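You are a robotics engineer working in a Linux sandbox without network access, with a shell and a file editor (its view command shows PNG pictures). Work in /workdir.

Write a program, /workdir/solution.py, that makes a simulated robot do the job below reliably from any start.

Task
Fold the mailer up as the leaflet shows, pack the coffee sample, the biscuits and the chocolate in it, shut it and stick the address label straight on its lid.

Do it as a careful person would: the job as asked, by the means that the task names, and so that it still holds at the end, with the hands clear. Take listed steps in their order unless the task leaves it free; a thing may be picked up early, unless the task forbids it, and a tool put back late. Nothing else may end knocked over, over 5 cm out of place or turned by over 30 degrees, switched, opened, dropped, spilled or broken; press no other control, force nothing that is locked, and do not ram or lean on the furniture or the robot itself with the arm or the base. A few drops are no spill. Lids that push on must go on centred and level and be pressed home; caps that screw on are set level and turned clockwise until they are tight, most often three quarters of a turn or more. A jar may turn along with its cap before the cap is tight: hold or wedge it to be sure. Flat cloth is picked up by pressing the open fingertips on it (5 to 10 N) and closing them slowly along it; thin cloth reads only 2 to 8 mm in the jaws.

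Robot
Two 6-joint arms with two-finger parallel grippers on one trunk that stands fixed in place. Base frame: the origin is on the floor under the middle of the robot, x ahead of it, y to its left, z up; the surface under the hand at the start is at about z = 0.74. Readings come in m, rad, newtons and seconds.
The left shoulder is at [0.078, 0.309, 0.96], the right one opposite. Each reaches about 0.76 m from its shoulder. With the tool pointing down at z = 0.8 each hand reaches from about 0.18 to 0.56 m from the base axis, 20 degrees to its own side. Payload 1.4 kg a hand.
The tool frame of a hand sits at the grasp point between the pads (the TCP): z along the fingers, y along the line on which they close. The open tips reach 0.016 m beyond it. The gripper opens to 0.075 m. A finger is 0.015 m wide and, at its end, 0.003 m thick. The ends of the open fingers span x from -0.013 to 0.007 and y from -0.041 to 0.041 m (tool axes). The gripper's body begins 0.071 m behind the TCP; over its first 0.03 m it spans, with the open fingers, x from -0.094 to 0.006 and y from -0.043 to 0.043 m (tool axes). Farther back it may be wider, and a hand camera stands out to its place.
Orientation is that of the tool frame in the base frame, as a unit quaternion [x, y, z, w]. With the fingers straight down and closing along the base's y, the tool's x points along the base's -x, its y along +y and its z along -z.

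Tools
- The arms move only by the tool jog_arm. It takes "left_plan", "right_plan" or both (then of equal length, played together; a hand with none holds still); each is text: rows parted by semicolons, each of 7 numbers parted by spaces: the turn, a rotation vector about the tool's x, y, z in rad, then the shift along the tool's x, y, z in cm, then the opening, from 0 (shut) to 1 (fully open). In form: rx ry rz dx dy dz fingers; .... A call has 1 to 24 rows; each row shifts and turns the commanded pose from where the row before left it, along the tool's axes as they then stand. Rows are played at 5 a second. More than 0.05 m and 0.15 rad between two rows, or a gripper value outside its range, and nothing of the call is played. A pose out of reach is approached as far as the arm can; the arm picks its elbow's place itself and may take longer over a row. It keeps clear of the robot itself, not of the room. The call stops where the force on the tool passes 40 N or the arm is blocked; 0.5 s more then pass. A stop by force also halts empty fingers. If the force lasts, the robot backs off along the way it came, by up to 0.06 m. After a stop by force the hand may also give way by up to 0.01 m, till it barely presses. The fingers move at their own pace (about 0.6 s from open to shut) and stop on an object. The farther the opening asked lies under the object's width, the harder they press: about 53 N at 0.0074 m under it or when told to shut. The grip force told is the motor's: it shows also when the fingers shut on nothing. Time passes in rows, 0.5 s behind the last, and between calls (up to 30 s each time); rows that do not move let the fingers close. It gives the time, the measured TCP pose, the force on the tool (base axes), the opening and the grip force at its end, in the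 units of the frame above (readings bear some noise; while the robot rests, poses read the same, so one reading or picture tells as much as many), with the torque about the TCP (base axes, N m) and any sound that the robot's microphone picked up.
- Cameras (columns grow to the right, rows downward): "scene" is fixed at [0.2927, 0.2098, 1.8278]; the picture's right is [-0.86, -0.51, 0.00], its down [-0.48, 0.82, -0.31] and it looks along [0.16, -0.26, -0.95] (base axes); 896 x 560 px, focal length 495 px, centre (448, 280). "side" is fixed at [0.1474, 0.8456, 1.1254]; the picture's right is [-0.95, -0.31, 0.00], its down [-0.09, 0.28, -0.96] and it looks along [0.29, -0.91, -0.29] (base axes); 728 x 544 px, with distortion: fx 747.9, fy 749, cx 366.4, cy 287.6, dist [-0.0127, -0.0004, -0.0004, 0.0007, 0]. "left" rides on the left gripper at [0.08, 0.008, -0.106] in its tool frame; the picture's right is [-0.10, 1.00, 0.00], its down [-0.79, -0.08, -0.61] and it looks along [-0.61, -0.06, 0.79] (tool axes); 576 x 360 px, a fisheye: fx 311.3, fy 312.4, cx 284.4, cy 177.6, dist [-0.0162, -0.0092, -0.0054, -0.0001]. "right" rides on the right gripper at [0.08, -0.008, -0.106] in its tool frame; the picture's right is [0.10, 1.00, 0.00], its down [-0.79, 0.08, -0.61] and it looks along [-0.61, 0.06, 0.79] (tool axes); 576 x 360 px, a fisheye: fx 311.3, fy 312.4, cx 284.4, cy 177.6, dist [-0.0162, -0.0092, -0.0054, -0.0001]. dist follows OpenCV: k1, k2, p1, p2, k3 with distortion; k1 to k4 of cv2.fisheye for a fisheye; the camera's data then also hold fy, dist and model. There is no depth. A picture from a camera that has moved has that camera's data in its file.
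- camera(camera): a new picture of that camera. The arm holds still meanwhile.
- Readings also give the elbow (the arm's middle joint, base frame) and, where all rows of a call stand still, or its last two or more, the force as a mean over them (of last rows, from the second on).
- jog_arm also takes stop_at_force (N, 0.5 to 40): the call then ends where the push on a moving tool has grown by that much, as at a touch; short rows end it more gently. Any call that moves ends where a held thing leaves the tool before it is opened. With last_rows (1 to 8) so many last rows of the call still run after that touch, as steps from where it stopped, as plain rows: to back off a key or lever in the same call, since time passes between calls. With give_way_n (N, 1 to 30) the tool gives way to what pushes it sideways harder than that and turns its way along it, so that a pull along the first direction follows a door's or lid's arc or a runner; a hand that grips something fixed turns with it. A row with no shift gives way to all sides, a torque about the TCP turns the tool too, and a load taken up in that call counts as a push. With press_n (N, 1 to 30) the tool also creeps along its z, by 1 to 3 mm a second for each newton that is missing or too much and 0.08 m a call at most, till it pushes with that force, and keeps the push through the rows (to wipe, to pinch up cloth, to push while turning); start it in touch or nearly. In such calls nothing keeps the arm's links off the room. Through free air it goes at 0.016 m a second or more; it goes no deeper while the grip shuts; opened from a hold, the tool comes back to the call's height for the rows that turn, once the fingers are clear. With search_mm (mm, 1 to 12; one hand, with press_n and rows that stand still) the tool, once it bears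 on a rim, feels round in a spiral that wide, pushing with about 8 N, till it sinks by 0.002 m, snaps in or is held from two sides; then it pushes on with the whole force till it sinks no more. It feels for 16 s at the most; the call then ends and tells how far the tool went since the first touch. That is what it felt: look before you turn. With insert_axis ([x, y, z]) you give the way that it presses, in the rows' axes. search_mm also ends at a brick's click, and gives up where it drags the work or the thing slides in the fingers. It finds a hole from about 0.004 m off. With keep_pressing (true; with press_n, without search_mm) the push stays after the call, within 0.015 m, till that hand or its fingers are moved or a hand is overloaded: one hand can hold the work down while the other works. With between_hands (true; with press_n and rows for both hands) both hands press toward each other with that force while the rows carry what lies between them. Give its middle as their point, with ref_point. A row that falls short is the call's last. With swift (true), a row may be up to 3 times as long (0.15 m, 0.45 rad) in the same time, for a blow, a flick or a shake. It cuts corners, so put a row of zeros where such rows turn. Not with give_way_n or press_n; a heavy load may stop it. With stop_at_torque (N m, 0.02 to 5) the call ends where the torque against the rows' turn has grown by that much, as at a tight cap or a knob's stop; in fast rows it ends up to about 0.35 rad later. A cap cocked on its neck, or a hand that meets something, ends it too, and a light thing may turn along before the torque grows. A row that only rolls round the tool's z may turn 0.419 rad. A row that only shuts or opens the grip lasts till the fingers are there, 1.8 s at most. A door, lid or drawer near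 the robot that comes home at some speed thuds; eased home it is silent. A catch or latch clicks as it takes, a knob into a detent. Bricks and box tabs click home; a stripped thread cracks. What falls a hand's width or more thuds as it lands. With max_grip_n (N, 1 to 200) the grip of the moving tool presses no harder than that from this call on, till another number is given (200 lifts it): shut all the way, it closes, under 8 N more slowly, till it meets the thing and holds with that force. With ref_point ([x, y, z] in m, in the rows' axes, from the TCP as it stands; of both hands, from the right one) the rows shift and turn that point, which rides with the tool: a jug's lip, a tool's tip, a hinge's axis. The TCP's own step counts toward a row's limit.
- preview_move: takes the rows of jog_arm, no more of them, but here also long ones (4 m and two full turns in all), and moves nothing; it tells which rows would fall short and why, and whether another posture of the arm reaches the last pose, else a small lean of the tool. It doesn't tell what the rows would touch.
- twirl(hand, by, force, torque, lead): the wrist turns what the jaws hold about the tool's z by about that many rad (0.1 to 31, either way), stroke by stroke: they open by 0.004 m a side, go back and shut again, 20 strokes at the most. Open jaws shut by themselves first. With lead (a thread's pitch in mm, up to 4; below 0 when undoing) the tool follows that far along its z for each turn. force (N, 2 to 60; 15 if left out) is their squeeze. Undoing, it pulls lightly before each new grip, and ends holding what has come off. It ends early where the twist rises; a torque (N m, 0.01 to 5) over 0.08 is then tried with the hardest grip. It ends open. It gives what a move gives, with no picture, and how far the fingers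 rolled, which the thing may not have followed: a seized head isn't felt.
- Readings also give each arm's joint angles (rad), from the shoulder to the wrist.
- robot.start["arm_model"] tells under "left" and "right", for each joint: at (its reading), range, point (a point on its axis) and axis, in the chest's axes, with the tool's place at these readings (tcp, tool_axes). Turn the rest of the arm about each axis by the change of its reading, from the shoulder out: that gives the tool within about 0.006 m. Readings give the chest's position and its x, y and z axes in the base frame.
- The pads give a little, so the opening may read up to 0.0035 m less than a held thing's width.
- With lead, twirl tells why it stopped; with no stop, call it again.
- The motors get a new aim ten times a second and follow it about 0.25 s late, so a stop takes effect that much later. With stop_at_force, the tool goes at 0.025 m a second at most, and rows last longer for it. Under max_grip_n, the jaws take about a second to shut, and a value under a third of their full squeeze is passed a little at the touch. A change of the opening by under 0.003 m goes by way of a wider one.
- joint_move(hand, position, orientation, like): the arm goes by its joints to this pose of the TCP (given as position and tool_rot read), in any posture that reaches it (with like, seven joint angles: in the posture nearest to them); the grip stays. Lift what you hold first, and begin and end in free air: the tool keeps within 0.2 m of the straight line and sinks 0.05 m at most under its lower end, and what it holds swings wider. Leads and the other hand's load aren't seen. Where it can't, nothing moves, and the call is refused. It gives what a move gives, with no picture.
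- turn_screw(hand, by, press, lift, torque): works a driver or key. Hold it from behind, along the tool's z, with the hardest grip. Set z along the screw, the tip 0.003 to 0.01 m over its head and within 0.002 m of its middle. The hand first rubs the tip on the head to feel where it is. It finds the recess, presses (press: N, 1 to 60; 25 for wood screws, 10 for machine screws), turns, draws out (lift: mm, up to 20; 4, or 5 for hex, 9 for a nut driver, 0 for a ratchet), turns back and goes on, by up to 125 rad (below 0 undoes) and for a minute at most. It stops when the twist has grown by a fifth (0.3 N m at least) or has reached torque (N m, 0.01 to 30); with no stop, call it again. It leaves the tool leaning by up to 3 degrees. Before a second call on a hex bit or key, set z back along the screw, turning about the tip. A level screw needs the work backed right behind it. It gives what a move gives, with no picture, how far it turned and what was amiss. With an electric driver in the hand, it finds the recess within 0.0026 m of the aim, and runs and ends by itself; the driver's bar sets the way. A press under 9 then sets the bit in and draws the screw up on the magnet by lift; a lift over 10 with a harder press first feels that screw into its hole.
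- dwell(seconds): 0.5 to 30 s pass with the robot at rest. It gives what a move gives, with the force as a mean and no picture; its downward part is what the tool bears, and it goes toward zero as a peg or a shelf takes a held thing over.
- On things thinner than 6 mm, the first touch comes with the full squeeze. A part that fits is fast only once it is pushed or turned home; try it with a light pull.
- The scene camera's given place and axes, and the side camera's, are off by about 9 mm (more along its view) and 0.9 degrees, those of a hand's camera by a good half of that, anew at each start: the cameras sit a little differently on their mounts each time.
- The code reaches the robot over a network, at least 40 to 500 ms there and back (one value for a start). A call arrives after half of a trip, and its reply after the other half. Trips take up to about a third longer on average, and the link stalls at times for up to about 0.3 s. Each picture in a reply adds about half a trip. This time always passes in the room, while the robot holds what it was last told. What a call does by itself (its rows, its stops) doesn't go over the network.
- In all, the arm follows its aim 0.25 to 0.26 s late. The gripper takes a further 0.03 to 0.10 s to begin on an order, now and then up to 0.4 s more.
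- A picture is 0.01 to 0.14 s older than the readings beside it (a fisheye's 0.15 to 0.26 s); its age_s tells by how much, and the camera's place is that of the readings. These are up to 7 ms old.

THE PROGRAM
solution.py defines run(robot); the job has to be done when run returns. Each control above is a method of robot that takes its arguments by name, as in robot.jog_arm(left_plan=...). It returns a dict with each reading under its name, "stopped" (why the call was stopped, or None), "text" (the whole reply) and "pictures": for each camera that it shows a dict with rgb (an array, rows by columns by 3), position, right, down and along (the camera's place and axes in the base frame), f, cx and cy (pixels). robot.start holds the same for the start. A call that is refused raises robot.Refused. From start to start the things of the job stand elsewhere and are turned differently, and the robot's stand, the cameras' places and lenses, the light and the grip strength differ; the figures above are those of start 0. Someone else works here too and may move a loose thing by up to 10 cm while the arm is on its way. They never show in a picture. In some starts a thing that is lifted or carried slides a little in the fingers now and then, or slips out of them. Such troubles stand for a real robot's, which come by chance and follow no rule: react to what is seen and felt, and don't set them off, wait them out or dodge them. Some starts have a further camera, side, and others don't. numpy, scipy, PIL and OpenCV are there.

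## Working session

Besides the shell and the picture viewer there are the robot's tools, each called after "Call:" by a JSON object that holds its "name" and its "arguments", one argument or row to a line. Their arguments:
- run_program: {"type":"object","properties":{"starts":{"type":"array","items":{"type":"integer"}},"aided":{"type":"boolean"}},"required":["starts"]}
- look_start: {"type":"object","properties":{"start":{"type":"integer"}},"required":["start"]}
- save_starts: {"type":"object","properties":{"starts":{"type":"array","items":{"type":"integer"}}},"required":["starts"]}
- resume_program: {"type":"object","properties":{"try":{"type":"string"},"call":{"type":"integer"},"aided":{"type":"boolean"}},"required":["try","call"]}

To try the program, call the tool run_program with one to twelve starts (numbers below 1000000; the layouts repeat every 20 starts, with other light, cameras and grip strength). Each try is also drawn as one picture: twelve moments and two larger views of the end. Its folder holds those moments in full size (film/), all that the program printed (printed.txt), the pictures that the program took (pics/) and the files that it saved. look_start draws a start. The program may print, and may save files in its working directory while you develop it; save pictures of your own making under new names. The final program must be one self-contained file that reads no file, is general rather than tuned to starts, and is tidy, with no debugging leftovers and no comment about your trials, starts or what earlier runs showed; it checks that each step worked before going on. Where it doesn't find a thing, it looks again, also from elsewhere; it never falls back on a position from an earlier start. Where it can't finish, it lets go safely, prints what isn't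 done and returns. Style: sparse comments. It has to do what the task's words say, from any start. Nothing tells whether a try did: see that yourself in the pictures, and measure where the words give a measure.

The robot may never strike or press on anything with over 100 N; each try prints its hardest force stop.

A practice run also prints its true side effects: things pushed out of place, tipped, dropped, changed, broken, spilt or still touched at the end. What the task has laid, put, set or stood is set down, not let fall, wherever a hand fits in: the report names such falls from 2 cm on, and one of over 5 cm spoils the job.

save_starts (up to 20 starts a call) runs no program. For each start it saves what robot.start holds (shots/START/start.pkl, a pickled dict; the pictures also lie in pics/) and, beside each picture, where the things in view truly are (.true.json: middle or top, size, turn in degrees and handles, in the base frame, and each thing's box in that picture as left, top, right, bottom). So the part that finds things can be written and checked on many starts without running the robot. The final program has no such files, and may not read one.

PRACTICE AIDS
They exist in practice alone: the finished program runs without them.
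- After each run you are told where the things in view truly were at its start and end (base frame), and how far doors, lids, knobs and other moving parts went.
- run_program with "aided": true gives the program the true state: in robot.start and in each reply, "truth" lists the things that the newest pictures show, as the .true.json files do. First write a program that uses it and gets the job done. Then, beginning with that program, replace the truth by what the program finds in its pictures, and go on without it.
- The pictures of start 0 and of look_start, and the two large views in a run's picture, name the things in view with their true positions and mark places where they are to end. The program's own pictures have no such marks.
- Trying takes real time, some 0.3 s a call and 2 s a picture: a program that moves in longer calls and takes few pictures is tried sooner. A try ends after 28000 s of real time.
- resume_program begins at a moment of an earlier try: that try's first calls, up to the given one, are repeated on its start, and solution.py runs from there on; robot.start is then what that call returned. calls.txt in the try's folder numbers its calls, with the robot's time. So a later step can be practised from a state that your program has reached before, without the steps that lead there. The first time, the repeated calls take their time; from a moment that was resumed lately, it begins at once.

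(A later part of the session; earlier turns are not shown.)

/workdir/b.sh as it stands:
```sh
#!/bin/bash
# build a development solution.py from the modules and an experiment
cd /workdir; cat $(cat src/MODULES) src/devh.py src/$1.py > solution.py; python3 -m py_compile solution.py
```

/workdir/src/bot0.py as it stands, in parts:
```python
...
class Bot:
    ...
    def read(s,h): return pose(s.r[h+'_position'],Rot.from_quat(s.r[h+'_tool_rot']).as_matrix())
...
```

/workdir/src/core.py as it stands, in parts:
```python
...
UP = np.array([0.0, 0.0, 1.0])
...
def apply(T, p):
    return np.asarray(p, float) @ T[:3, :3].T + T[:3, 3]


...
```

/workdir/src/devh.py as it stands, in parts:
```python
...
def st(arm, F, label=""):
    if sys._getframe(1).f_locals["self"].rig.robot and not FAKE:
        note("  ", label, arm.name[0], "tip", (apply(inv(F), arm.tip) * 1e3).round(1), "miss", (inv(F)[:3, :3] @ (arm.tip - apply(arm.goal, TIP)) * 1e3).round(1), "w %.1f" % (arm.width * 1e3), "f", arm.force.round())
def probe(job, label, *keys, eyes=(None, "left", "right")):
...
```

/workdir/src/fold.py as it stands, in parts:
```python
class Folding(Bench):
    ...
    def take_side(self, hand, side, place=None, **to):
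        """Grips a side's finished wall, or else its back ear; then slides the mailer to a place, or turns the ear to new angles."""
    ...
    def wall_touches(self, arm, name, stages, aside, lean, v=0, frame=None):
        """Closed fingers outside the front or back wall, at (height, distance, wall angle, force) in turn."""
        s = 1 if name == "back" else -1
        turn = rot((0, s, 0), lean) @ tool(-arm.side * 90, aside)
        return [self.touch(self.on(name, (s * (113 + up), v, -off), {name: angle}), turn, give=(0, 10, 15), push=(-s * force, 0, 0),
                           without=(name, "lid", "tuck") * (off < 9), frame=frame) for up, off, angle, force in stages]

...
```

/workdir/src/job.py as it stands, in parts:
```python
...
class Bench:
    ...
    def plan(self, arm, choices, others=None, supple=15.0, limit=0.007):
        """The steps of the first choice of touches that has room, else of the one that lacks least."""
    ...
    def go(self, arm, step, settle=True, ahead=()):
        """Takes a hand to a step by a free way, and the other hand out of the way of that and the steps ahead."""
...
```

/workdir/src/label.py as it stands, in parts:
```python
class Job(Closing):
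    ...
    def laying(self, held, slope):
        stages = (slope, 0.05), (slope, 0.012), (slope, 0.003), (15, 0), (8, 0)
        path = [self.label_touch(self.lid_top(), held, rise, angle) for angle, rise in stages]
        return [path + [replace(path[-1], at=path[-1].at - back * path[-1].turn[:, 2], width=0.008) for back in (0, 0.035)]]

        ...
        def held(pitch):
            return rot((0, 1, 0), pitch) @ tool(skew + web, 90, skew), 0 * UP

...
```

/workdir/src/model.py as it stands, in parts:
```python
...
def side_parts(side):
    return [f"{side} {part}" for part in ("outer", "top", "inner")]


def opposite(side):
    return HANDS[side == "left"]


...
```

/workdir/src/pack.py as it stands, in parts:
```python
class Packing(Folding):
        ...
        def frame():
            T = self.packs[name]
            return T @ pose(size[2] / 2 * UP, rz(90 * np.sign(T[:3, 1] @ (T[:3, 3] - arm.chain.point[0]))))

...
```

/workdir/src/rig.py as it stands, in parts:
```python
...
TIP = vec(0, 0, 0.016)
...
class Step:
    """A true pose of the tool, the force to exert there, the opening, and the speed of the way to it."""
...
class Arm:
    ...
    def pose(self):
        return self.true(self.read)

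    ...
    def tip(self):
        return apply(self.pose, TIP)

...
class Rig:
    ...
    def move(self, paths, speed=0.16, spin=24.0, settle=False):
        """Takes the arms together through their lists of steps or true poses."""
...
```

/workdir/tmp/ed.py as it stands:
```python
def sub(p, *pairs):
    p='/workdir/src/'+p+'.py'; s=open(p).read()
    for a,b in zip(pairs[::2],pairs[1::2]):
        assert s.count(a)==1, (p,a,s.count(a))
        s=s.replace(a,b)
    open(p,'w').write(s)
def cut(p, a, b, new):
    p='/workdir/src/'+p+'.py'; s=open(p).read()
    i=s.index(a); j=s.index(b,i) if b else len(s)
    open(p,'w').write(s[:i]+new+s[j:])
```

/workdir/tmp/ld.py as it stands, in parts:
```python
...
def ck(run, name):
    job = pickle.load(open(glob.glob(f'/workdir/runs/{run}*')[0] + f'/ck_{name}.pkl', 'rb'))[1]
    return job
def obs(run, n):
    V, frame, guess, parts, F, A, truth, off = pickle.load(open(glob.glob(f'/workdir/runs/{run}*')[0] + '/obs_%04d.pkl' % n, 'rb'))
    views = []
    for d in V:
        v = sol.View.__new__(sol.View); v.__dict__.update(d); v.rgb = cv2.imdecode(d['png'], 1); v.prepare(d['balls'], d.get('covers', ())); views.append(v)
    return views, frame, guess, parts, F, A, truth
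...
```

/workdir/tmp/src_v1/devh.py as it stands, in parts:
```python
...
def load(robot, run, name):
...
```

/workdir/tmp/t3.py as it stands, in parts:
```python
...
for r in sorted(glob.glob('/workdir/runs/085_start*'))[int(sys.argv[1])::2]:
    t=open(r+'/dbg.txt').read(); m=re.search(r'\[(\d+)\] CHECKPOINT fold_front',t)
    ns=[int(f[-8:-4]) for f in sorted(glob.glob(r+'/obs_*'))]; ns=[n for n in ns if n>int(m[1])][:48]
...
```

View /workdir/tmp/m.png

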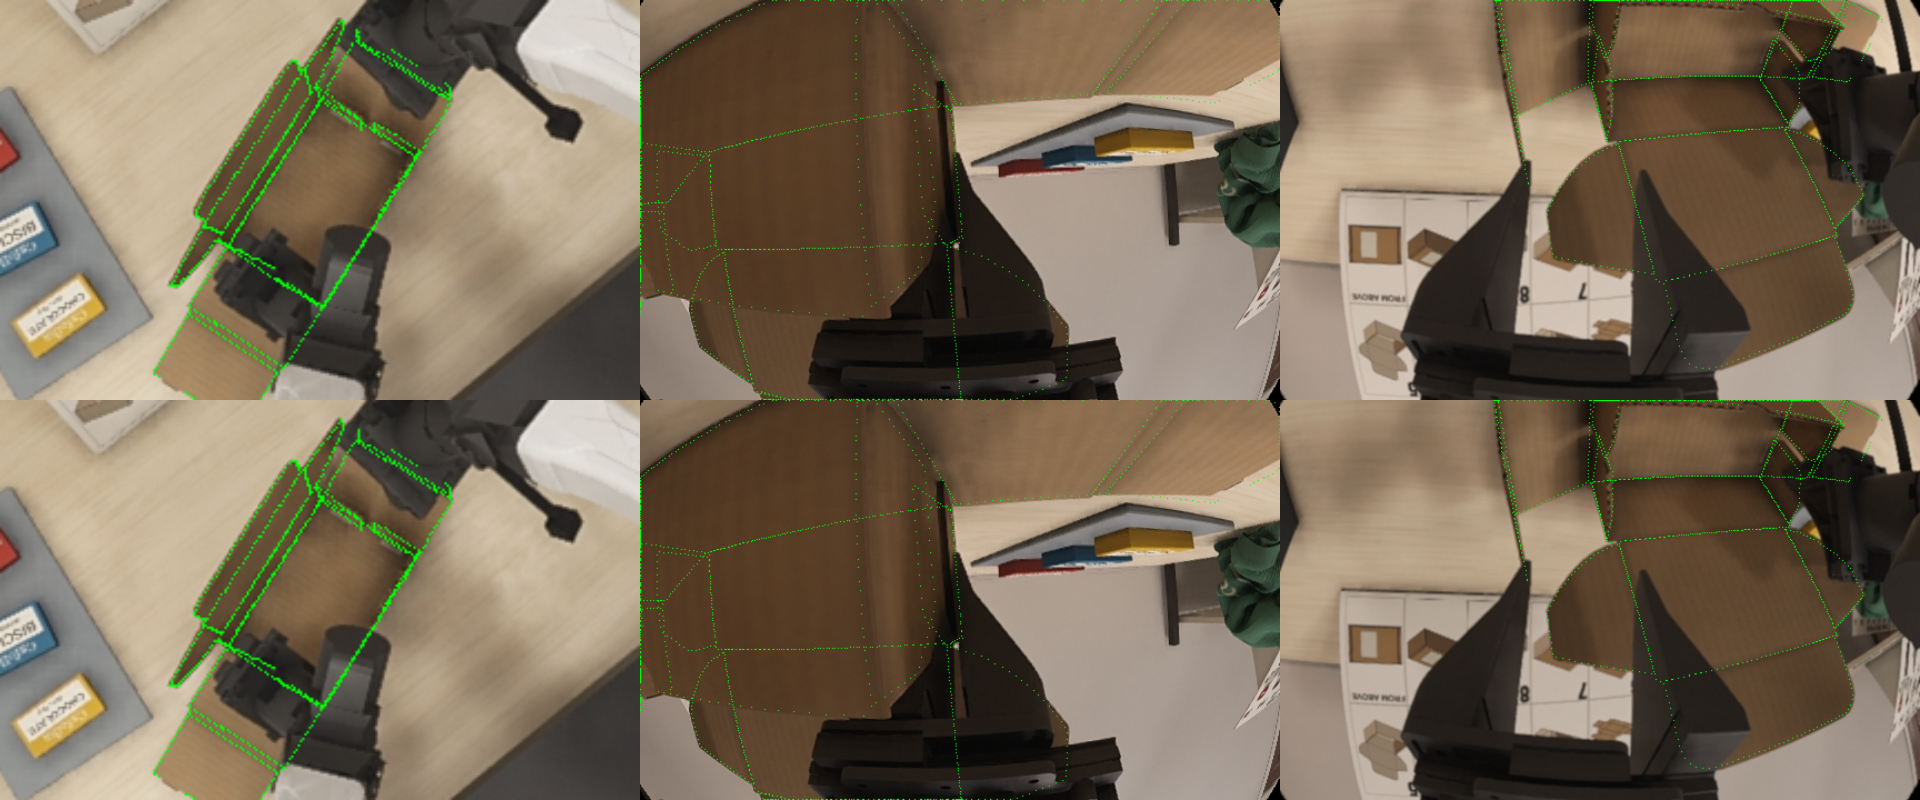

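```bash
cd /workdir/tmp; sed -n '28,58p' ../src/model.py | cut -c1-200; cat > t6.py <<'E'
import pickle,glob,re,os,sys,types
from ld import *
for r in sorted(glob.glob('/workdir/runs/08[45]_start*')):
    L=open(r+'/dbg.txt').read().split('\n'); out=[]; last=None; on=False
    for l in L:
        if 'CHECKPOINT fold_front' in l:
            on=True; A=pickle.load(open(r+'/obs_%04d.pkl'%int(l[1:l.index(']')]),'rb'))[5]; out.append('F0=%s'%A.get('front'))
        if 'CHECKPOINT fold_side' in l: break
        if on and ' see ' in l: last=int(l[1:l.index(']')])
        if on and ' seat ' in l and last:
            o=pickle.load(open(r+'/obs_%04d.pkl'%last,'rb')); A=o[5]; s='left' if ' l tip' in l else 'right'
            out.append('| %s f=%s b=%s top=%s %s'%(s[0],A.get('front'),A.get('back'),A.get(s+' top'),re.sub(r'\s+',' ',re.sub(r' . tip.*miss','',l[l.index('seat'):l.index(' f [')])))); last=None
    print(r[-11:],*out[:3])
E
python3 t6.py
```

```text
    return half + [(u, -v) for u, v in half[::-1]]


def build_panels():
    """name: (parent, point on the crease, direction away from the crease, outline), in mm on the flat blank."""
    P = {"floor": (None, (59, 0), (-1, 0), mirrored([(-59, 93.2), (59, 93.2)]))}
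    P["front"] = ("floor", (-59, 0), (-1, 0), mirrored([(-129, 90), (-59, 90)]))
    P["back"] = ("floor", (59, 0), (1, 0), mirrored([(59, 90), (130.2, 90)]))
    P["lid"] = ("back", (130.2, 0), (1, 0), mirrored([(130.2, 81.5), (243.5, 81.5)]))
    P["tuck"] = ("lid", (243.5, 0), (1, 0), mirrored([(243.5, 77), (288, 77), (297, 74.5), (303.5, 68), (306, 59)]))
    for side, s in SIDES.items():
        def add(name, parent, v, outline):
            P[f"{side} {name}"] = (parent, (0, s * v), (0, s), [(a, s * b) for a, b in outline])
        ear = [(62.5, 90), (127, 90), (127, 119), (111, 144), (62.5, 144)]
        add("front ear", "front", 90, [(-a, b) for a, b in ear])
        add("back ear", "back", 90, ear)
        add("outer", "floor", 93.2, [(-59, 93.2), (59, 93.2), (59, 164.3), (-59, 164.3)])
        add("top", f"{side} outer", 164.3, [(-55.5, 164.3), (55.5, 164.3), (55.5, 171.3), (-55.5, 171.3)])
        add("inner", f"{side} top", 171.3, [(-55.5, 171.3), (55.5, 171.3), (52, 239), (-52, 239)])
        add("wing", "lid", 81.5, [(132, 81.5), (238, 81.5), (215, 143), (183, 143), (166, 132), (151, 118), (139, 101)])
    panels = {}
    for name, (parent, at, away, outline) in P.items():
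        pts = np.array(outline, float) / 1000
        if cv2.contourArea(pts.astype(np.float32), True) < 0:
            pts = pts[::-1]
        panels[name] = (parent, vec(*at, 0) / 1000, np.cross(vec(*away, 0), UP), pts)
    return panels


PANELS = build_panels()
NAMES = list(PANELS)
084_start20 F0=None
084_start22 F0=85.8 | l f=92.0 b=89.7 top=33.1 seat 0 [ 0.8 -4.2 2.9] w 17.3
084_start25 F0=None | l f=None b=88.4 top=40.7 seat 0 [ 9.2 -5. 4.3] w 20.5
084_start28 F0=None | r f=90.6 b=85.2 top=43.1 seat 0 [-0.8 1.9 4.3] w 12.2
084_start30 F0=None | l f=89.4 b=88.6 top=None seat 0 [ 4.2 -2.4 4.2] w 18.3
084_start31 F0=None | l f=90.7 b=88.1 top=None seat 0 [ 5.3 -1.6 3.5] w 18.0
084_start32 F0=None | r f=87.8 b=91.3 top=30.7 seat 0 [ 3.3 -2.8 9. ] w 9.2
084_start34 F0=None | l f=90.7 b=87.7 top=None seat 0 [ 1. -5.1 4.2] w 18.6 | l f=None b=None top=52.3 seat 0 [-1.3 0.3 8.7] w 9.0
084_start35 F0=None | r f=None b=86.2 top=47.4 seat 0 [-7.4 -3.7 2.9] w 9.2
084_start36 F0=None | r f=91.6 b=88.3 top=None seat 0 [2.8 0.8 2.7] w 14.8
084_start38 F0=None | l f=89.5 b=87.5 top=None seat 0 [ 2.9 -4.7 2.9] w 18.9
084_start39 F0=None | l f=90.9 b=90.3 top=43.6 seat 0 [ 3.4 -6.4 2.9] w 18.8
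085_start40 F0=None | l f=None b=86.5 top=41.5 seat 0 [-0.2 0.1 13.5] w 8.5
085_start42 F0=83.9 | l f=89.4 b=85.4 top=38.4 seat 0 [ 4.4 -4.4 7.9] w 20.6
085_start45 F0=None | l f=89.6 b=87.6 top=None seat 0 [ 2. 2.4 15.3] w 8.8
085_start47 F0=None | l f=None b=84.8 top=41.9 seat 0 [ 6.4 -4.9 3.9] w 18.0
085_start48 F0=None | l f=91.1 b=87.7 top=38.1 seat 0 [-3.4 4.6 6.7] w 8.6
085_start51 F0=None | l f=91.1 b=86.8 top=None seat 0 [ 0.6 1.8 11.9] w 9.1
085_start52 F0=None | r f=None b=82.1 top=35.8 seat 0 [-0.5 -2.9 6.7] w 9.0
085_start53 F0=None | r f=92.3 b=87.7 top=33.3 seat 0 [ -5. -46. -9.9] w 0.1 | r f=92.2 b=86.5 top=None seat 0 [13.1 -4.4 13. ] w 23.1
085_start54 F0=None | l f=91.5 b=89.1 top=33.1 seat 0 [-0.3 -2.7 3.6] w 14.4
085_start56 F0=None | r f=89.5 b=86.9 top=None seat 0 [4.5 1.6 3.2] w 18.7
085_start58 F0=None | r f=90.1 b=88.1 top=43.5 seat 0 [4.8 2.1 5.7] w 18.6
085_start59 F0=None | l f=90.4 b=87.4 top=None seat 0 [ 3.4 -5. 4.1] w 19.6
```

```bash
cd /workdir; python3 - <<'E'
import sys; sys.path.insert(0,'/workdir/tmp')
from ed import sub, cut
sub('fold','''    def roll_of(self, side):''','''    def ease_front(self, arm):
        """Nudges the front wall outward, since a side cannot roll past one that leans in."""
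        stages = (30, -18, 90, 0), (6, -18, 90, 0), (6, -5, 81, 0), (30, -12, 86, 0)
        steps = self.plan(arm, (self.wall_touches(arm, "front", stages, aside, lean, arm.side * 35) for lean in (5, 12, 20) for aside in (30, 40, 20, 48)))
        self.go(arm, steps[0])
        self.rig.move({arm: steps[1:]}, speed=0.04)
        self.angles["front"] = 86.0

    def roll_of(self, side):''',
'''        rig.move({arm: steps}, speed=0.05, spin=30)
        for squeeze''','''        rig.move({arm: steps}, speed=0.05, spin=30)
        st(arm, self.frame, "rolled")
        if abs((arm.tip - apply(above, TIP)) @ self.frame[:3, 1]) > 0.025:
            rig.move({arm: [Step(pose(z * UP) @ arm.pose) for z in (0.01, 0.13)]}, speed=0.08)
            self.angles.update(zip(side_parts(side), (50, 44, 10)))
            return self.ease_front(arm)
        for squeeze''')
sub('lid','"the lid is not shut", ["lid", "tuck", "back"])','"the lid is not shut", ["lid", "tuck", "back"], tries=2)')
sub('label','''        probe(self, "label raised", eyes=(None, hand))
''','','''        probe(self, "label pinched", eyes=(None, hand))
''','','"label peeled", eyes=(None, hand)','"label peeled", eyes=(None,)')
E
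./b.sh x2; cat src/x2.py; cd tmp; cat > t5.py <<'E'
from ld import *
for run,side in (('53','right'),('58','right'),('40','left'),('54','left')):
    job=ck('085_start'+run,'fold_front_right'); far=opposite(side)
    job.take_side(far,far,back=87); job.angles.update(zip(side_parts(side), (50, 44, 10))); job.lack=0
    job.ease_front(job.rig.arms[side]); print(run,job.lack)
E
python3 t5.py; cd ..; (OMP_NUM_THREADS=1 python3 fake.py 2 > tmp/f1.txt 2>&1 &  OMP_NUM_THREADS=1 python3 fake.py 11 > tmp/f2.txt 2>&1; wait); tail -n 8 tmp/f1.txt tmp/f2.txt | cut -c1-170
```

```text
def main(robot):
    job = begin(robot); job.survey([job.rig.look(eye) for eye in (None, *job.rig.arms.values())])
    job.fold_up(); job.fill(); job.shut_and_label()
53 0
58 0
40 0
54 0
==> tmp/f1.txt <==
 chose shut_lid 0 left lack 0.0
 chose stick_label 1 (0.375 -0.035 16) lack 1.4
 chose square_up 0 (0.375 -0.035 16) left lack 0.0
 chose <lambda> 1 right 38 0 -90 lack 0.2
   pitch 25.00
 chose smooth_label 0 left lack 1.7
 chose square_up 0 (0.376 -0.035 17) left lack 0.0
robot time 726 s, 307 calls, 187 pics, cpu 50 s

==> tmp/f2.txt <==
 chose shut_lid 0 left lack 0.0
 chose stick_label 0 (0.358 -0.042 -2) lack 2.0
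 chose square_up 0 (0.358 -0.042 -2) left lack 0.0
 chose <lambda> 27 right 46 35 -90 lack 7.4
   pitch 20.25
 chose smooth_label 0 left lack 0.0
 chose square_up 0 (0.358 -0.042 -0) left lack 0.0
robot time 811 s, 348 calls, 210 pics, cpu 41 s
```

```bash
cd /workdir; python3 - <<'E'
import sys; sys.path.insert(0,'/workdir/tmp')
from ed import sub, cut
sub('label','''        self.plan(arm, self.laying(held(slope), slope))
''','''        self.plan(arm, self.laying(held(slope), slope))
        self.lack = max(self.lack, 0.00015 * abs(skew))
''')
E
./b.sh x2; (OMP_NUM_THREADS=1 python3 fake.py 3 > tmp/f1.txt 2>&1 &  OMP_NUM_THREADS=1 python3 fake.py 11 > tmp/f2.txt 2>&1; wait); tail -n 7 tmp/f1.txt tmp/f2.txt | cut -c1-170; python3 mk.py tmp/final_try.py; cp -r src tmp/src_v6; df -h . | tail -1
```

```text
==> tmp/f1.txt <==
 chose stick_label 1 (0.375 -0.035 16) lack 2.1
 chose square_up 0 (0.375 -0.035 16) left lack 0.0
 chose <lambda> 1 right 38 0 -90 lack 0.2
   pitch 12.00
 chose smooth_label 0 left lack 0.0
 chose square_up 0 (0.374 -0.036 16) left lack 0.0
robot time 769 s, 328 calls, 197 pics, cpu 46 s

==> tmp/f2.txt <==
 chose stick_label 1 (0.375 -0.035 16) lack 1.1
 chose square_up 0 (0.375 -0.035 16) left lack 0.0
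 chose <lambda> 1 right 38 0 -90 lack 1.1
   pitch 12.00
 chose smooth_label 0 left lack 0.4
 chose square_up 0 (0.374 -0.033 15) left lack 0.0
robot time 793 s, 340 calls, 210 pics, cpu 46 s
undefined: set()
unused: []
2423 lines
/dev/vda        252G  7.0G   75G   9% /
```

Call:
{"name": "run_program", "arguments": {
  "starts": [61,63,64,126,69,70,135,77,62,73,74,78],
  "aided": true
}}

```text
start 61: the program ran to its end; ended at 1372 s after 1285 calls; force stops 0; side effects: none; picture: runs/087_start61/film.png
truly, at the start (base frame, m): mailer middle [0.3, -0.044, 0.741], turned -78.0 degrees; coffee sample middle [0.29, 0.321, 0.756], turned -79.0 degrees; mailer inside top [0.304, -0.044, 0.743], turned -78.0 degrees; biscuits middle [0.384, 0.329, 0.756], turned -88.0 degrees; chocolate middle [0.475, 0.348, 0.756], turned -80.0 degrees; address label middle [0.402, -0.361, 0.815], turned -103.0 degrees; mailer right outer wall middle [0.328, -0.17, 0.741], turned to -0.0 degrees (shut 90.0, open 0.0); mailer right back ear middle [0.416, -0.138, 0.741], turned to 0.0 degrees (shut 90.0, open 0.0); mailer back wall middle [0.393, -0.024, 0.741], turned to -0.0 degrees (shut 90.0, open 0.0); mailer right wall top middle [0.336, -0.208, 0.741], turned to 0.0 degrees (shut 90.0, open 0.0); mailer right front ear middle [0.234, -0.178, 0.741], turned to -0.0 degrees (shut 90.0, open 0.0); mailer front wall middle [0.208, -0.064, 0.741], turned to 0.0 degrees (shut 90.0, open 0.0); mailer right inner wall middle [0.344, -0.246, 0.741], turned to 0.0 degrees (shut 90.0, open 0.0); mailer left inner wall middle [0.256, 0.157, 0.741], turned to 0.0 degrees (shut 90.0, open 0.0); mailer left wall top middle [0.264, 0.12, 0.741], turned to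 0.0 degrees (shut 90.0, open 0.0); mailer right lid wing middle [0.506, -0.111, 0.741], turned to 0.0 degrees (shut 90.0, open 0.0)
truly, at the end (base frame, m): mailer middle [0.373, -0.041, 0.741], turned -93.0 degrees; coffee sample middle [0.373, -0.039, 0.751], turned 89.0 degrees; mailer inside top [0.377, -0.041, 0.743], turned -93.0 degrees; biscuits middle [0.372, -0.035, 0.768], turned 86.0 degrees; chocolate middle [0.377, -0.039, 0.784], turned 87.0 degrees; address label middle [0.38, -0.044, 0.812], turned -93.0 degrees; label feeder middle [0.441, -0.37, 0.777], turned -103.0 degrees; gift goods board middle [0.384, 0.333, 0.744], turned -83.0 degrees; green t-shirt middle [0.453, 0.583, 0.784]; mailer right wall top middle [0.368, -0.131, 0.813], turned to 84.0 degrees (shut 90.0, open 0.0); mailer right front ear middle [0.336, -0.129, 0.775], turned to 89.5 degrees (shut 90.0, open 0.0); mailer right outer wall middle [0.367, -0.134, 0.777], turned to 89.6 degrees (shut 90.0, open 0.0); mailer right inner wall middle [0.368, -0.127, 0.778], turned to 95.4 degrees (shut 90.0, open 0.0); mailer right lid wing middle [0.372, -0.119, 0.784], turned to 97.0 degrees (shut 90.0, open 0.0); mailer right back ear middle [0.4, -0.132, 0.776], turned to 89.5 degrees (shut 90.0, open 0.0); mailer left wall top middle [0.378, 0.049, 0.813], turned to 80.4 degrees (shut 90.0, open 0.0)
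truly, parts that move: mailer right outer wall turns from 90 (shut) to 0 (open) degrees: -0 at the start, -1 to 90.3 on the way, 89.6 at the end; mailer right back ear turns from 90 (shut) to 0 (open) degrees: 0 at the start, 0 to 172 on the way, 89.5 at the end; mailer back wall turns from 90 (shut) to 0 (open) degrees: -0 at the start, -0.3 to 92.3 on the way, 89.4 at the end; mailer right wall top turns from 90 (shut) to 0 (open) degrees: 0 at the start, 0 to 86.2 on the way, 84 at the end; mailer right front ear turns from 90 (shut) to 0 (open) degrees: -0 at the start, -78.8 to 156.3 on the way, 89.5 at the end; mailer front wall turns from 90 (shut) to 0 (open) degrees: 0 at the start, 0 to 161.7 on the way, 91.1 at the end; mailer right inner wall turns from 90 (shut) to 0 (open) degrees: 0 at the start, 0 to 110.2 on the way, 95.4 at the end; mailer left inner wall turns from 90 (shut) to 0 (open) degrees: 0 at the start, 0 to 104.2 on the way, 99 at the end

start 63: the program ran to its end; ended at 1277 s after 1357 calls; force stops 1, the hardest at 40 N; side effects: none; picture: runs/087_start63/film.png
truly, at the start (base frame, m): mailer middle [0.389, -0.06, 0.741], turned -69.0 degrees; coffee sample middle [0.573, 0.361, 0.756], turned 107.0 degrees; mailer inside top [0.393, -0.059, 0.743], turned -69.0 degrees; biscuits middle [0.48, 0.343, 0.756], turned 98.0 degrees; chocolate middle [0.392, 0.315, 0.756], turned 106.0 degrees; address label middle [0.471, -0.403, 0.815], turned -60.0 degrees; mailer front wall middle [0.301, -0.093, 0.741], turned to 0.0 degrees (shut 90.0, open 0.0); mailer left front ear middle [0.261, 0.016, 0.741], turned to -0.0 degrees (shut 90.0, open 0.0); green t-shirt middle [0.502, 0.583, 0.784]; mailer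 left outer wall middle [0.344, 0.061, 0.741], turned to -0.0 degrees (shut 90.0, open 0.0); mailer right front ear middle [0.343, -0.202, 0.741], turned to -0.0 degrees (shut 90.0, open 0.0); mailer left wall top middle [0.33, 0.097, 0.741], turned to 0.0 degrees (shut 90.0, open 0.0); mailer right outer wall middle [0.435, -0.181, 0.741], turned to -0.0 degrees (shut 90.0, open 0.0); mailer left inner wall middle [0.317, 0.133, 0.741], turned to 0.0 degrees (shut 90.0, open 0.0); mailer back wall middle [0.478, -0.027, 0.741], turned to -0.0 degrees (shut 90.0, open 0.0); mailer left back ear middle [0.435, 0.082, 0.741], turned to 0.0 degrees (shut 90.0, open 0.0)
truly, at the end (base frame, m): mailer middle [0.374, -0.029, 0.741], turned -81.0 degrees; coffee sample middle [0.375, -0.029, 0.751], turned -79.0 degrees; mailer inside top [0.378, -0.028, 0.743], turned -81.0 degrees; biscuits middle [0.376, -0.03, 0.768], turned -80.0 degrees; chocolate middle [0.376, -0.026, 0.784], turned -80.0 degrees; address label middle [0.375, -0.033, 0.812], turned -82.0 degrees; label feeder middle [0.506, -0.383, 0.777], turned -58.0 degrees; gift goods board middle [0.482, 0.34, 0.744], turned 103.0 degrees; mailer right wall top middle [0.387, -0.118, 0.813], turned to 80.5 degrees (shut 90.0, open 0.0); green t-shirt middle [0.502, 0.583, 0.784]; mailer right front ear middle [0.356, -0.123, 0.775], turned to 89.5 degrees (shut 90.0, open 0.0); mailer right outer wall middle [0.388, -0.121, 0.777], turned to 89.7 degrees (shut 90.0, open 0.0); mailer right inner wall middle [0.387, -0.114, 0.779], turned to 98.8 degrees (shut 90.0, open 0.0); mailer right lid wing middle [0.389, -0.105, 0.784], turned to 98.3 degrees (shut 90.0, open 0.0); mailer right back ear middle [0.42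, -0.113, 0.776], turned to 89.5 degrees (shut 90.0, open 0.0); mailer left wall top middle [0.36, 0.06, 0.813], turned to 80.4 degrees (shut 90.0, open 0.0)
truly, parts that move: mailer front wall turns from 90 (shut) to 0 (open) degrees: 0 at the start, 0 to 161.7 on the way, 91.1 at the end; mailer left front ear turns from 90 (shut) to 0 (open) degrees: -0 at the start, -78.8 to 160.6 on the way, 89.5 at the end; mailer left outer wall turns from 90 (shut) to 0 (open) degrees: -0 at the start, -0.3 to 90.3 on the way, 89.7 at the end; mailer right front ear turns from 90 (shut) to 0 (open) degrees: -0 at the start, -78.8 to 161.7 on the way, 89.5 at the end; mailer left wall top turns from 90 (shut) to 0 (open) degrees: 0 at the start, 0 to 98.3 on the way, 80.4 at the end; mailer right outer wall turns from 90 (shut) to 0 (open) degrees: -0 at the start, -0.6 to 90.4 on the way, 89.7 at the end; mailer left inner wall turns from 90 (shut) to 0 (open) degrees: 0 at the start, 0 to 108.2 on the way, 98.9 at the end; mailer back wall turns from 90 (shut) to 0 (open) degrees: -0 at the start, -0.2 to 92.3 on the way, 89.4 at the end

start 64: the program ran to its end; ended at 1358 s after 1426 calls; force stops 1, the hardest at 40 N; side effects: gift coffee was dropped, not set down; coffee sample was let fall 8 cm into its place; picture: runs/087_start64/film.png
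truly, at the start (base frame, m): mailer middle [0.418, -0.133, 0.741], turned -85.0 degrees; coffee sample middle [0.406, 0.259, 0.756], turned -80.0 degrees; mailer inside top [0.422, -0.133, 0.743], turned -85.0 degrees; biscuits middle [0.501, 0.266, 0.756], turned -89.0 degrees; chocolate middle [0.592, 0.283, 0.756], turned -81.0 degrees; address label middle [0.516, -0.45, 0.815], turned -82.0 degrees; mailer front wall middle [0.324, -0.141, 0.741], turned to 0.0 degrees (shut 90.0, open 0.0); mailer right front ear middle [0.335, -0.257, 0.741], turned to -0.0 degrees (shut 90.0, open 0.0); mailer right outer wall middle [0.429, -0.262, 0.741], turned to -0.0 degrees (shut 90.0, open 0.0); mailer right wall top middle [0.432, -0.3, 0.741], turned to 0.0 degrees (shut 90.0, open 0.0); mailer left front ear middle [0.315, -0.025, 0.741], turned to -0.0 degrees (shut 90.0, open 0.0); mailer back wall middle [0.512, -0.125, 0.741], turned to -0.0 degrees (shut 90.0, open 0.0); mailer left outer wall middle [0.407, -0.005, 0.741], turned to -0.0 degrees (shut 90.0, open 0.0); mailer right back ear middle [0.52, -0.241, 0.741], turned to 0.0 degrees (shut 90.0, open 0.0); mailer right inner wall middle [0.435, -0.338, 0.741], turned to 0.0 degrees (shut 90.0, open 0.0); mailer left wall top middle [0.403, 0.034, 0.741], turned to 0.0 degrees (shut 90.0, open 0.0)
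truly, at the end (base frame, m): mailer middle [0.378, -0.035, 0.741], turned -95.0 degrees; coffee sample middle [0.377, -0.031, 0.751], turned 85.0 degrees; mailer inside top [0.382, -0.035, 0.743], turned -95.0 degrees; biscuits middle [0.38, -0.032, 0.768], turned 86.0 degrees; chocolate middle [0.382, -0.041, 0.784], turned 86.0 degrees; address label middle [0.387, -0.032, 0.812], turned -95.0 degrees; mailer right wall top middle [0.371, -0.125, 0.813], turned to 79.4 degrees (shut 90.0, open 0.0); gift goods board middle [0.5, 0.27, 0.744], turned -84.0 degrees; label feeder middle [0.556, -0.444, 0.777], turned -82.0 degrees; mailer right front ear middle [0.339, -0.122, 0.775], turned to 89.5 degrees (shut 90.0, open 0.0); mailer right outer wall middle [0.37, -0.128, 0.777], turned to 89.7 degrees (shut 90.0, open 0.0); green t-shirt middle [0.553, 0.533, 0.784]; mailer right inner wall middle [0.371, -0.121, 0.779], turned to 99.9 degrees (shut 90.0, open 0.0); mailer right lid wing middle [0.375, -0.117, 0.784], turned to 89.4 degrees (shut 90.0, open 0.0); mailer right back ear middle [0.403, -0.127, 0.776], turned to 89.5 degrees (shut 90.0, open 0.0); mailer left wall top middle [0.385, 0.055, 0.813], turned to 84.0 degrees (shut 90.0, open 0.0)
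truly, parts that move: mailer front wall turns from 90 (shut) to 0 (open) degrees: 0 at the start, 0 to 161.4 on the way, 91.1 at the end; mailer right front ear turns from 90 (shut) to 0 (open) degrees: -0 at the start, -78.2 to 162.7 on the way, 89.5 at the end; mailer right outer wall turns from 90 (shut) to 0 (open) degrees: -0 at the start, -0.1 to 90.4 on the way, 89.7 at the end; mailer right wall top turns from 90 (shut) to 0 (open) degrees: 0 at the start, 0 to 88 on the way, 79.4 at the end; mailer left front ear turns from 90 (shut) to 0 (open) degrees: -0 at the start, -78.2 to 156.9 on the way, 89.5 at the end; mailer back wall turns from 90 (shut) to 0 (open) degrees: -0 at the start, -0.4 to 92.3 on the way, 89.4 at the end; mailer left outer wall turns from 90 (shut) to 0 (open) degrees: -0 at the start, -0 to 90.3 on the way, 89.6 at the end; mailer right back ear turns from 90 (shut) to 0 (open) degrees: 0 at the start, 0 to 172 on the way, 89.5 at the end

start 126: the program ran to its end; ended at 1549 s after 1361 calls; force stops 0; side effects: none; picture: runs/087_start126/film.png
truly, at the start (base frame, m): mailer middle [0.3, -0.075, 0.741], turned -123.0 degrees; coffee sample middle [0.523, 0.312, 0.756], turned -99.0 degrees; mailer inside top [0.303, -0.077, 0.743], turned -123.0 degrees; biscuits middle [0.615, 0.287, 0.756], turned -108.0 degrees; chocolate middle [0.707, 0.274, 0.756], turned -100.0 degrees; address label middle [0.381, -0.434, 0.815], turned -83.0 degrees; green t-shirt middle [0.453, 0.533, 0.784]; mailer front wall middle [0.22, -0.025, 0.741], turned to 0.0 degrees (shut 90.0, open 0.0); mailer right outer wall middle [0.23, -0.184, 0.741], turned to -0.0 degrees (shut 90.0, open 0.0); mailer right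 front ear middle [0.158, -0.123, 0.741], turned to -0.0 degrees (shut 90.0, open 0.0); mailer back wall middle [0.379, -0.126, 0.741], turned to -0.0 degrees (shut 90.0, open 0.0); mailer left front ear middle [0.284, 0.073, 0.741], turned to -0.0 degrees (shut 90.0, open 0.0); mailer left outer wall middle [0.369, 0.033, 0.741], turned to -0.0 degrees (shut 90.0, open 0.0); mailer right wall top middle [0.209, -0.217, 0.741], turned to 0.0 degrees (shut 90.0, open 0.0); mailer right back ear middle [0.315, -0.224, 0.741], turned to 0.0 degrees (shut 90.0, open 0.0); mailer left back ear middle [0.441, -0.027, 0.741], turned to 0.0 degrees (shut 90.0, open 0.0)
truly, at the end (base frame, m): mailer middle [0.368, -0.038, 0.741], turned -83.0 degrees; coffee sample middle [0.371, -0.036, 0.751], turned 97.0 degrees; mailer inside top [0.372, -0.037, 0.743], turned -83.0 degrees; biscuits middle [0.368, -0.035, 0.768], turned 96.0 degrees; chocolate middle [0.368, -0.034, 0.784], turned 98.0 degrees; address label middle [0.375, -0.038, 0.812], turned -83.0 degrees; label feeder middle [0.421, -0.429, 0.777], turned -83.0 degrees; green t-shirt middle [0.453, 0.533, 0.784]; mailer right wall top middle [0.38, -0.127, 0.813], turned to 80.5 degrees (shut 90.0, open 0.0); mailer right front ear middle [0.348, -0.131, 0.775], turned to 89.5 degrees (shut 90.0, open 0.0); mailer right outer wall middle [0.38, -0.13, 0.777], turned to 89.7 degrees (shut 90.0, open 0.0); mailer right inner wall middle [0.379, -0.123, 0.779], turned to 98.8 degrees (shut 90.0, open 0.0); mailer right lid wing middle [0.382, -0.116, 0.784], turned to 95.5 degrees (shut 90.0, open 0.0); mailer right back ear middle [0.412, -0.123, 0.776], turned to 89.5 degrees (shut 90.0, open 0.0); mailer left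 wall top middle [0.357, 0.052, 0.813], turned to 84.6 degrees (shut 90.0, open 0.0); mailer left outer wall middle [0.357, 0.055, 0.777], turned to 89.6 degrees (shut 90.0, open 0.0)
truly, parts that move: mailer front wall turns from 90 (shut) to 0 (open) degrees: 0 at the start, 0 to 161.7 on the way, 91.1 at the end; mailer right outer wall turns from 90 (shut) to 0 (open) degrees: -0 at the start, -2 to 90.4 on the way, 89.7 at the end; mailer right front ear turns from 90 (shut) to 0 (open) degrees: -0 at the start, -78.9 to 158.8 on the way, 89.5 at the end; mailer back wall turns from 90 (shut) to 0 (open) degrees: -0 at the start, -0.5 to 92.3 on the way, 89.4 at the end; mailer left front ear turns from 90 (shut) to 0 (open) degrees: -0 at the start, -78.9 to 163.3 on the way, 89.5 at the end; mailer left outer wall turns from 90 (shut) to 0 (open) degrees: -0 at the start, -0.5 to 90.3 on the way, 89.6 at the end; mailer right wall top turns from 90 (shut) to 0 (open) degrees: 0 at the start, 0 to 88.2 on the way, 80.5 at the end; mailer right back ear turns from 90 (shut) to 0 (open) degrees: 0 at the start, 0 to 172 on the way, 89.5 at the end

start 69: the program ran to its end; ended at 1393 s after 1387 calls; force stops 0; side effects: none; picture: runs/087_start69/film.png
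truly, at the start (base frame, m): mailer middle [0.292, -0.099, 0.741], turned -63.0 degrees; coffee sample middle [0.614, 0.277, 0.756], turned 85.0 degrees; mailer inside top [0.296, -0.097, 0.743], turned -63.0 degrees; biscuits middle [0.521, 0.296, 0.756], turned 76.0 degrees; chocolate middle [0.429, 0.304, 0.756], turned 84.0 degrees; address label middle [0.453, -0.426, 0.815], turned -126.0 degrees; green t-shirt middle [0.452, 0.533, 0.784]; mailer back wall middle [0.377, -0.056, 0.741], turned to -0.0 degrees (shut 90.0, open 0.0); mailer right outer wall middle [0.35, -0.214, 0.741], turned to -0.0 degrees (shut 90.0, open 0.0); mailer right back ear middle [0.428, -0.161, 0.741], turned to 0.0 degrees (shut 90.0, open 0.0); mailer front wall middle [0.208, -0.141, 0.741], turned to 0.0 degrees (shut 90.0, open 0.0); mailer left back ear middle [0.323, 0.047, 0.741], turned to 0.0 degrees (shut 90.0, open 0.0); mailer left outer wall middle [0.234, 0.016, 0.741], turned to -0.0 degrees (shut 90.0, open 0.0); mailer lid middle [0.46, -0.015, 0.741], turned to -0.0 degrees (shut 90.0, open 0.0); mailer right wall top middle [0.368, -0.249, 0.741], turned to 0.0 degrees (shut 90.0, open 0.0); mailer right front ear middle [0.261, -0.245, 0.741], turned to -0.0 degrees (shut 90.0, open 0.0)
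truly, at the end (base frame, m): mailer middle [0.374, -0.024, 0.741], turned -97.0 degrees; coffee sample middle [0.376, -0.019, 0.783], turned -97.0 degrees; mailer inside top [0.378, -0.025, 0.743], turned -97.0 degrees; biscuits middle [0.375, -0.02, 0.751], turned -95.0 degrees; address label middle [0.382, -0.027, 0.812], turned -97.0 degrees; green t-shirt middle [0.452, 0.533, 0.784]; label feeder middle [0.486, -0.449, 0.777], turned -126.0 degrees; mailer right wall top middle [0.364, -0.114, 0.813], turned to 80.7 degrees (shut 90.0, open 0.0); mailer right outer wall middle [0.364, -0.117, 0.777], turned to 89.7 degrees (shut 90.0, open 0.0); mailer right front ear middle [0.332, -0.11, 0.775], turned to 89.5 degrees (shut 90.0, open 0.0); mailer right inner wall middle [0.364, -0.11, 0.779], turned to 98.7 degrees (shut 90.0, open 0.0); mailer right lid wing middle [0.368, -0.105, 0.784], turned to 92.9 degrees (shut 90.0, open 0.0); mailer right back ear middle [0.397, -0.118, 0.776], turned to 89.5 degrees (shut 90.0, open 0.0); gift goods board middle [0.52, 0.292, 0.744], turned 81.0 degrees; mailer left wall top middle [0.385, 0.065, 0.813], turned to 86.8 degrees (shut 90.0, open 0.0); mailer left front ear middle [0.353, 0.069, 0.775], turned to 89.5 degrees (shut 90.0, open 0.0)
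truly, parts that move: mailer back wall turns from 90 (shut) to 0 (open) degrees: -0 at the start, -0.3 to 92.3 on the way, 89.4 at the end; mailer right outer wall turns from 90 (shut) to 0 (open) degrees: -0 at the start, -0.1 to 90.4 on the way, 89.7 at the end; mailer right back ear turns from 90 (shut) to 0 (open) degrees: 0 at the start, 0 to 172 on the way, 89.5 at the end; mailer front wall turns from 90 (shut) to 0 (open) degrees: 0 at the start, 0 to 161.6 on the way, 91.1 at the end; mailer left back ear turns from 90 (shut) to 0 (open) degrees: 0 at the start, 0 to 172 on the way, 89.5 at the end; mailer left outer wall turns from 90 (shut) to 0 (open) degrees: -0 at the start, -0 to 90.3 on the way, 89.6 at the end; mailer lid turns from 90 (shut) to 0 (open) degrees: -0 at the start, -2.7 to 98.4 on the way, 92.9 at the end; mailer right wall top turns from 90 (shut) to 0 (open) degrees: 0 at the start, 0 to 90.5 on the way, 80.7 at the end

start 70: the program ran to its end; ended at 1529 s after 1503 calls; force stops 0; side effects: none; picture: runs/087_start70/film.png
truly, at the start (base frame, m): mailer middle [0.414, -0.094, 0.741], turned -84.0 degrees; coffee sample middle [0.616, 0.3, 0.756], turned 85.0 degrees; mailer inside top [0.418, -0.094, 0.743], turned -84.0 degrees; biscuits middle [0.523, 0.319, 0.756], turned 76.0 degrees; chocolate middle [0.431, 0.327, 0.756], turned 84.0 degrees; address label middle [0.471, -0.459, 0.815], turned -85.0 degrees; mailer left inner wall middle [0.393, 0.111, 0.741], turned to 0.0 degrees (shut 90.0, open 0.0); mailer left wall top middle [0.397, 0.073, 0.741], turned to 0.0 degrees (shut 90.0, open 0.0); mailer left front ear middle [0.31, 0.012, 0.741], turned to -0.0 degrees (shut 90.0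, open 0.0); mailer left outer wall middle [0.401, 0.034, 0.741], turned to -0.0 degrees (shut 90.0, open 0.0); mailer front wall middle [0.321, -0.104, 0.741], turned to 0.0 degrees (shut 90.0, open 0.0); mailer right front ear middle [0.334, -0.22, 0.741], turned to -0.0 degrees (shut 90.0, open 0.0); mailer left back ear middle [0.495, 0.031, 0.741], turned to 0.0 degrees (shut 90.0, open 0.0); mailer right outer wall middle [0.428, -0.223, 0.741], turned to -0.0 degrees (shut 90.0, open 0.0); mailer right wall top middle [0.432, -0.261, 0.741], turned to 0.0 degrees (shut 90.0, open 0.0); mailer right inner wall middle [0.436, -0.299, 0.741], turned to 0.0 degrees (shut 90.0, open 0.0)
truly, at the end (base frame, m): mailer middle [0.379, -0.023, 0.741], turned -99.0 degrees; coffee sample middle [0.381, -0.024, 0.783], turned -97.0 degrees; mailer inside top [0.383, -0.024, 0.743], turned -99.0 degrees; biscuits middle [0.376, -0.02, 0.751], turned -97.0 degrees; chocolate middle [0.378, -0.026, 0.767], turned -98.0 degrees; address label middle [0.471, -0.459, 0.815], turned -85.0 degrees; label feeder middle [0.511, -0.455, 0.777], turned -85.0 degrees; green t-shirt middle [0.503, 0.533, 0.784]; mailer right wall top middle [0.365, -0.112, 0.813], turned to 81.5 degrees (shut 90.0, open 0.0); mailer right lid wing middle [0.372, -0.104, 0.827], turned to 92.2 degrees (shut 90.0, open 0.0); gift goods board middle [0.522, 0.316, 0.744], turned 81.0 degrees; mailer right outer wall middle [0.364, -0.116, 0.777], turned to 89.7 degrees (shut 90.0, open 0.0); mailer right front ear middle [0.333, -0.108, 0.775], turned to 89.5 degrees (shut 90.0, open 0.0); mailer right inner wall middle [0.366, -0.109, 0.779], turned to 97.8 degrees (shut 90.0, open 0.0); mailer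 right back ear middle [0.401, -0.118, 0.778], turned to 89.8 degrees (shut 90.0, open 0.0); mailer left wall top middle [0.392, 0.066, 0.813], turned to 80.2 degrees (shut 90.0, open 0.0)
truly, parts that move: mailer left inner wall turns from 90 (shut) to 0 (open) degrees: 0 at the start, 0 to 110.2 on the way, 99.1 at the end; mailer left wall top turns from 90 (shut) to 0 (open) degrees: 0 at the start, 0 to 97.5 on the way, 80.2 at the end; mailer left front ear turns from 90 (shut) to 0 (open) degrees: -0 at the start, -78.9 to 158.9 on the way, 89.5 at the end; mailer left outer wall turns from 90 (shut) to 0 (open) degrees: -0 at the start, -0 to 90.3 on the way, 89.7 at the end; mailer front wall turns from 90 (shut) to 0 (open) degrees: 0 at the start, 0 to 161.9 on the way, 91.1 at the end; mailer right front ear turns from 90 (shut) to 0 (open) degrees: -0 at the start, -78.9 to 158 on the way, 89.5 at the end; mailer left back ear turns from 90 (shut) to 0 (open) degrees: 0 at the start, 0 to 172 on the way, 89.6 at the end; mailer right outer wall turns from 90 (shut) to 0 (open) degrees: -0 at the start, -0 to 90.3 on the way, 89.7 at the end
CRASH

start 135: the program ran to its end; ended at 2518 s after 2559 calls; force stops 0; side effects: gift box right side is still touched; gift box right inner is still touched; picture: runs/087_start135/film.png
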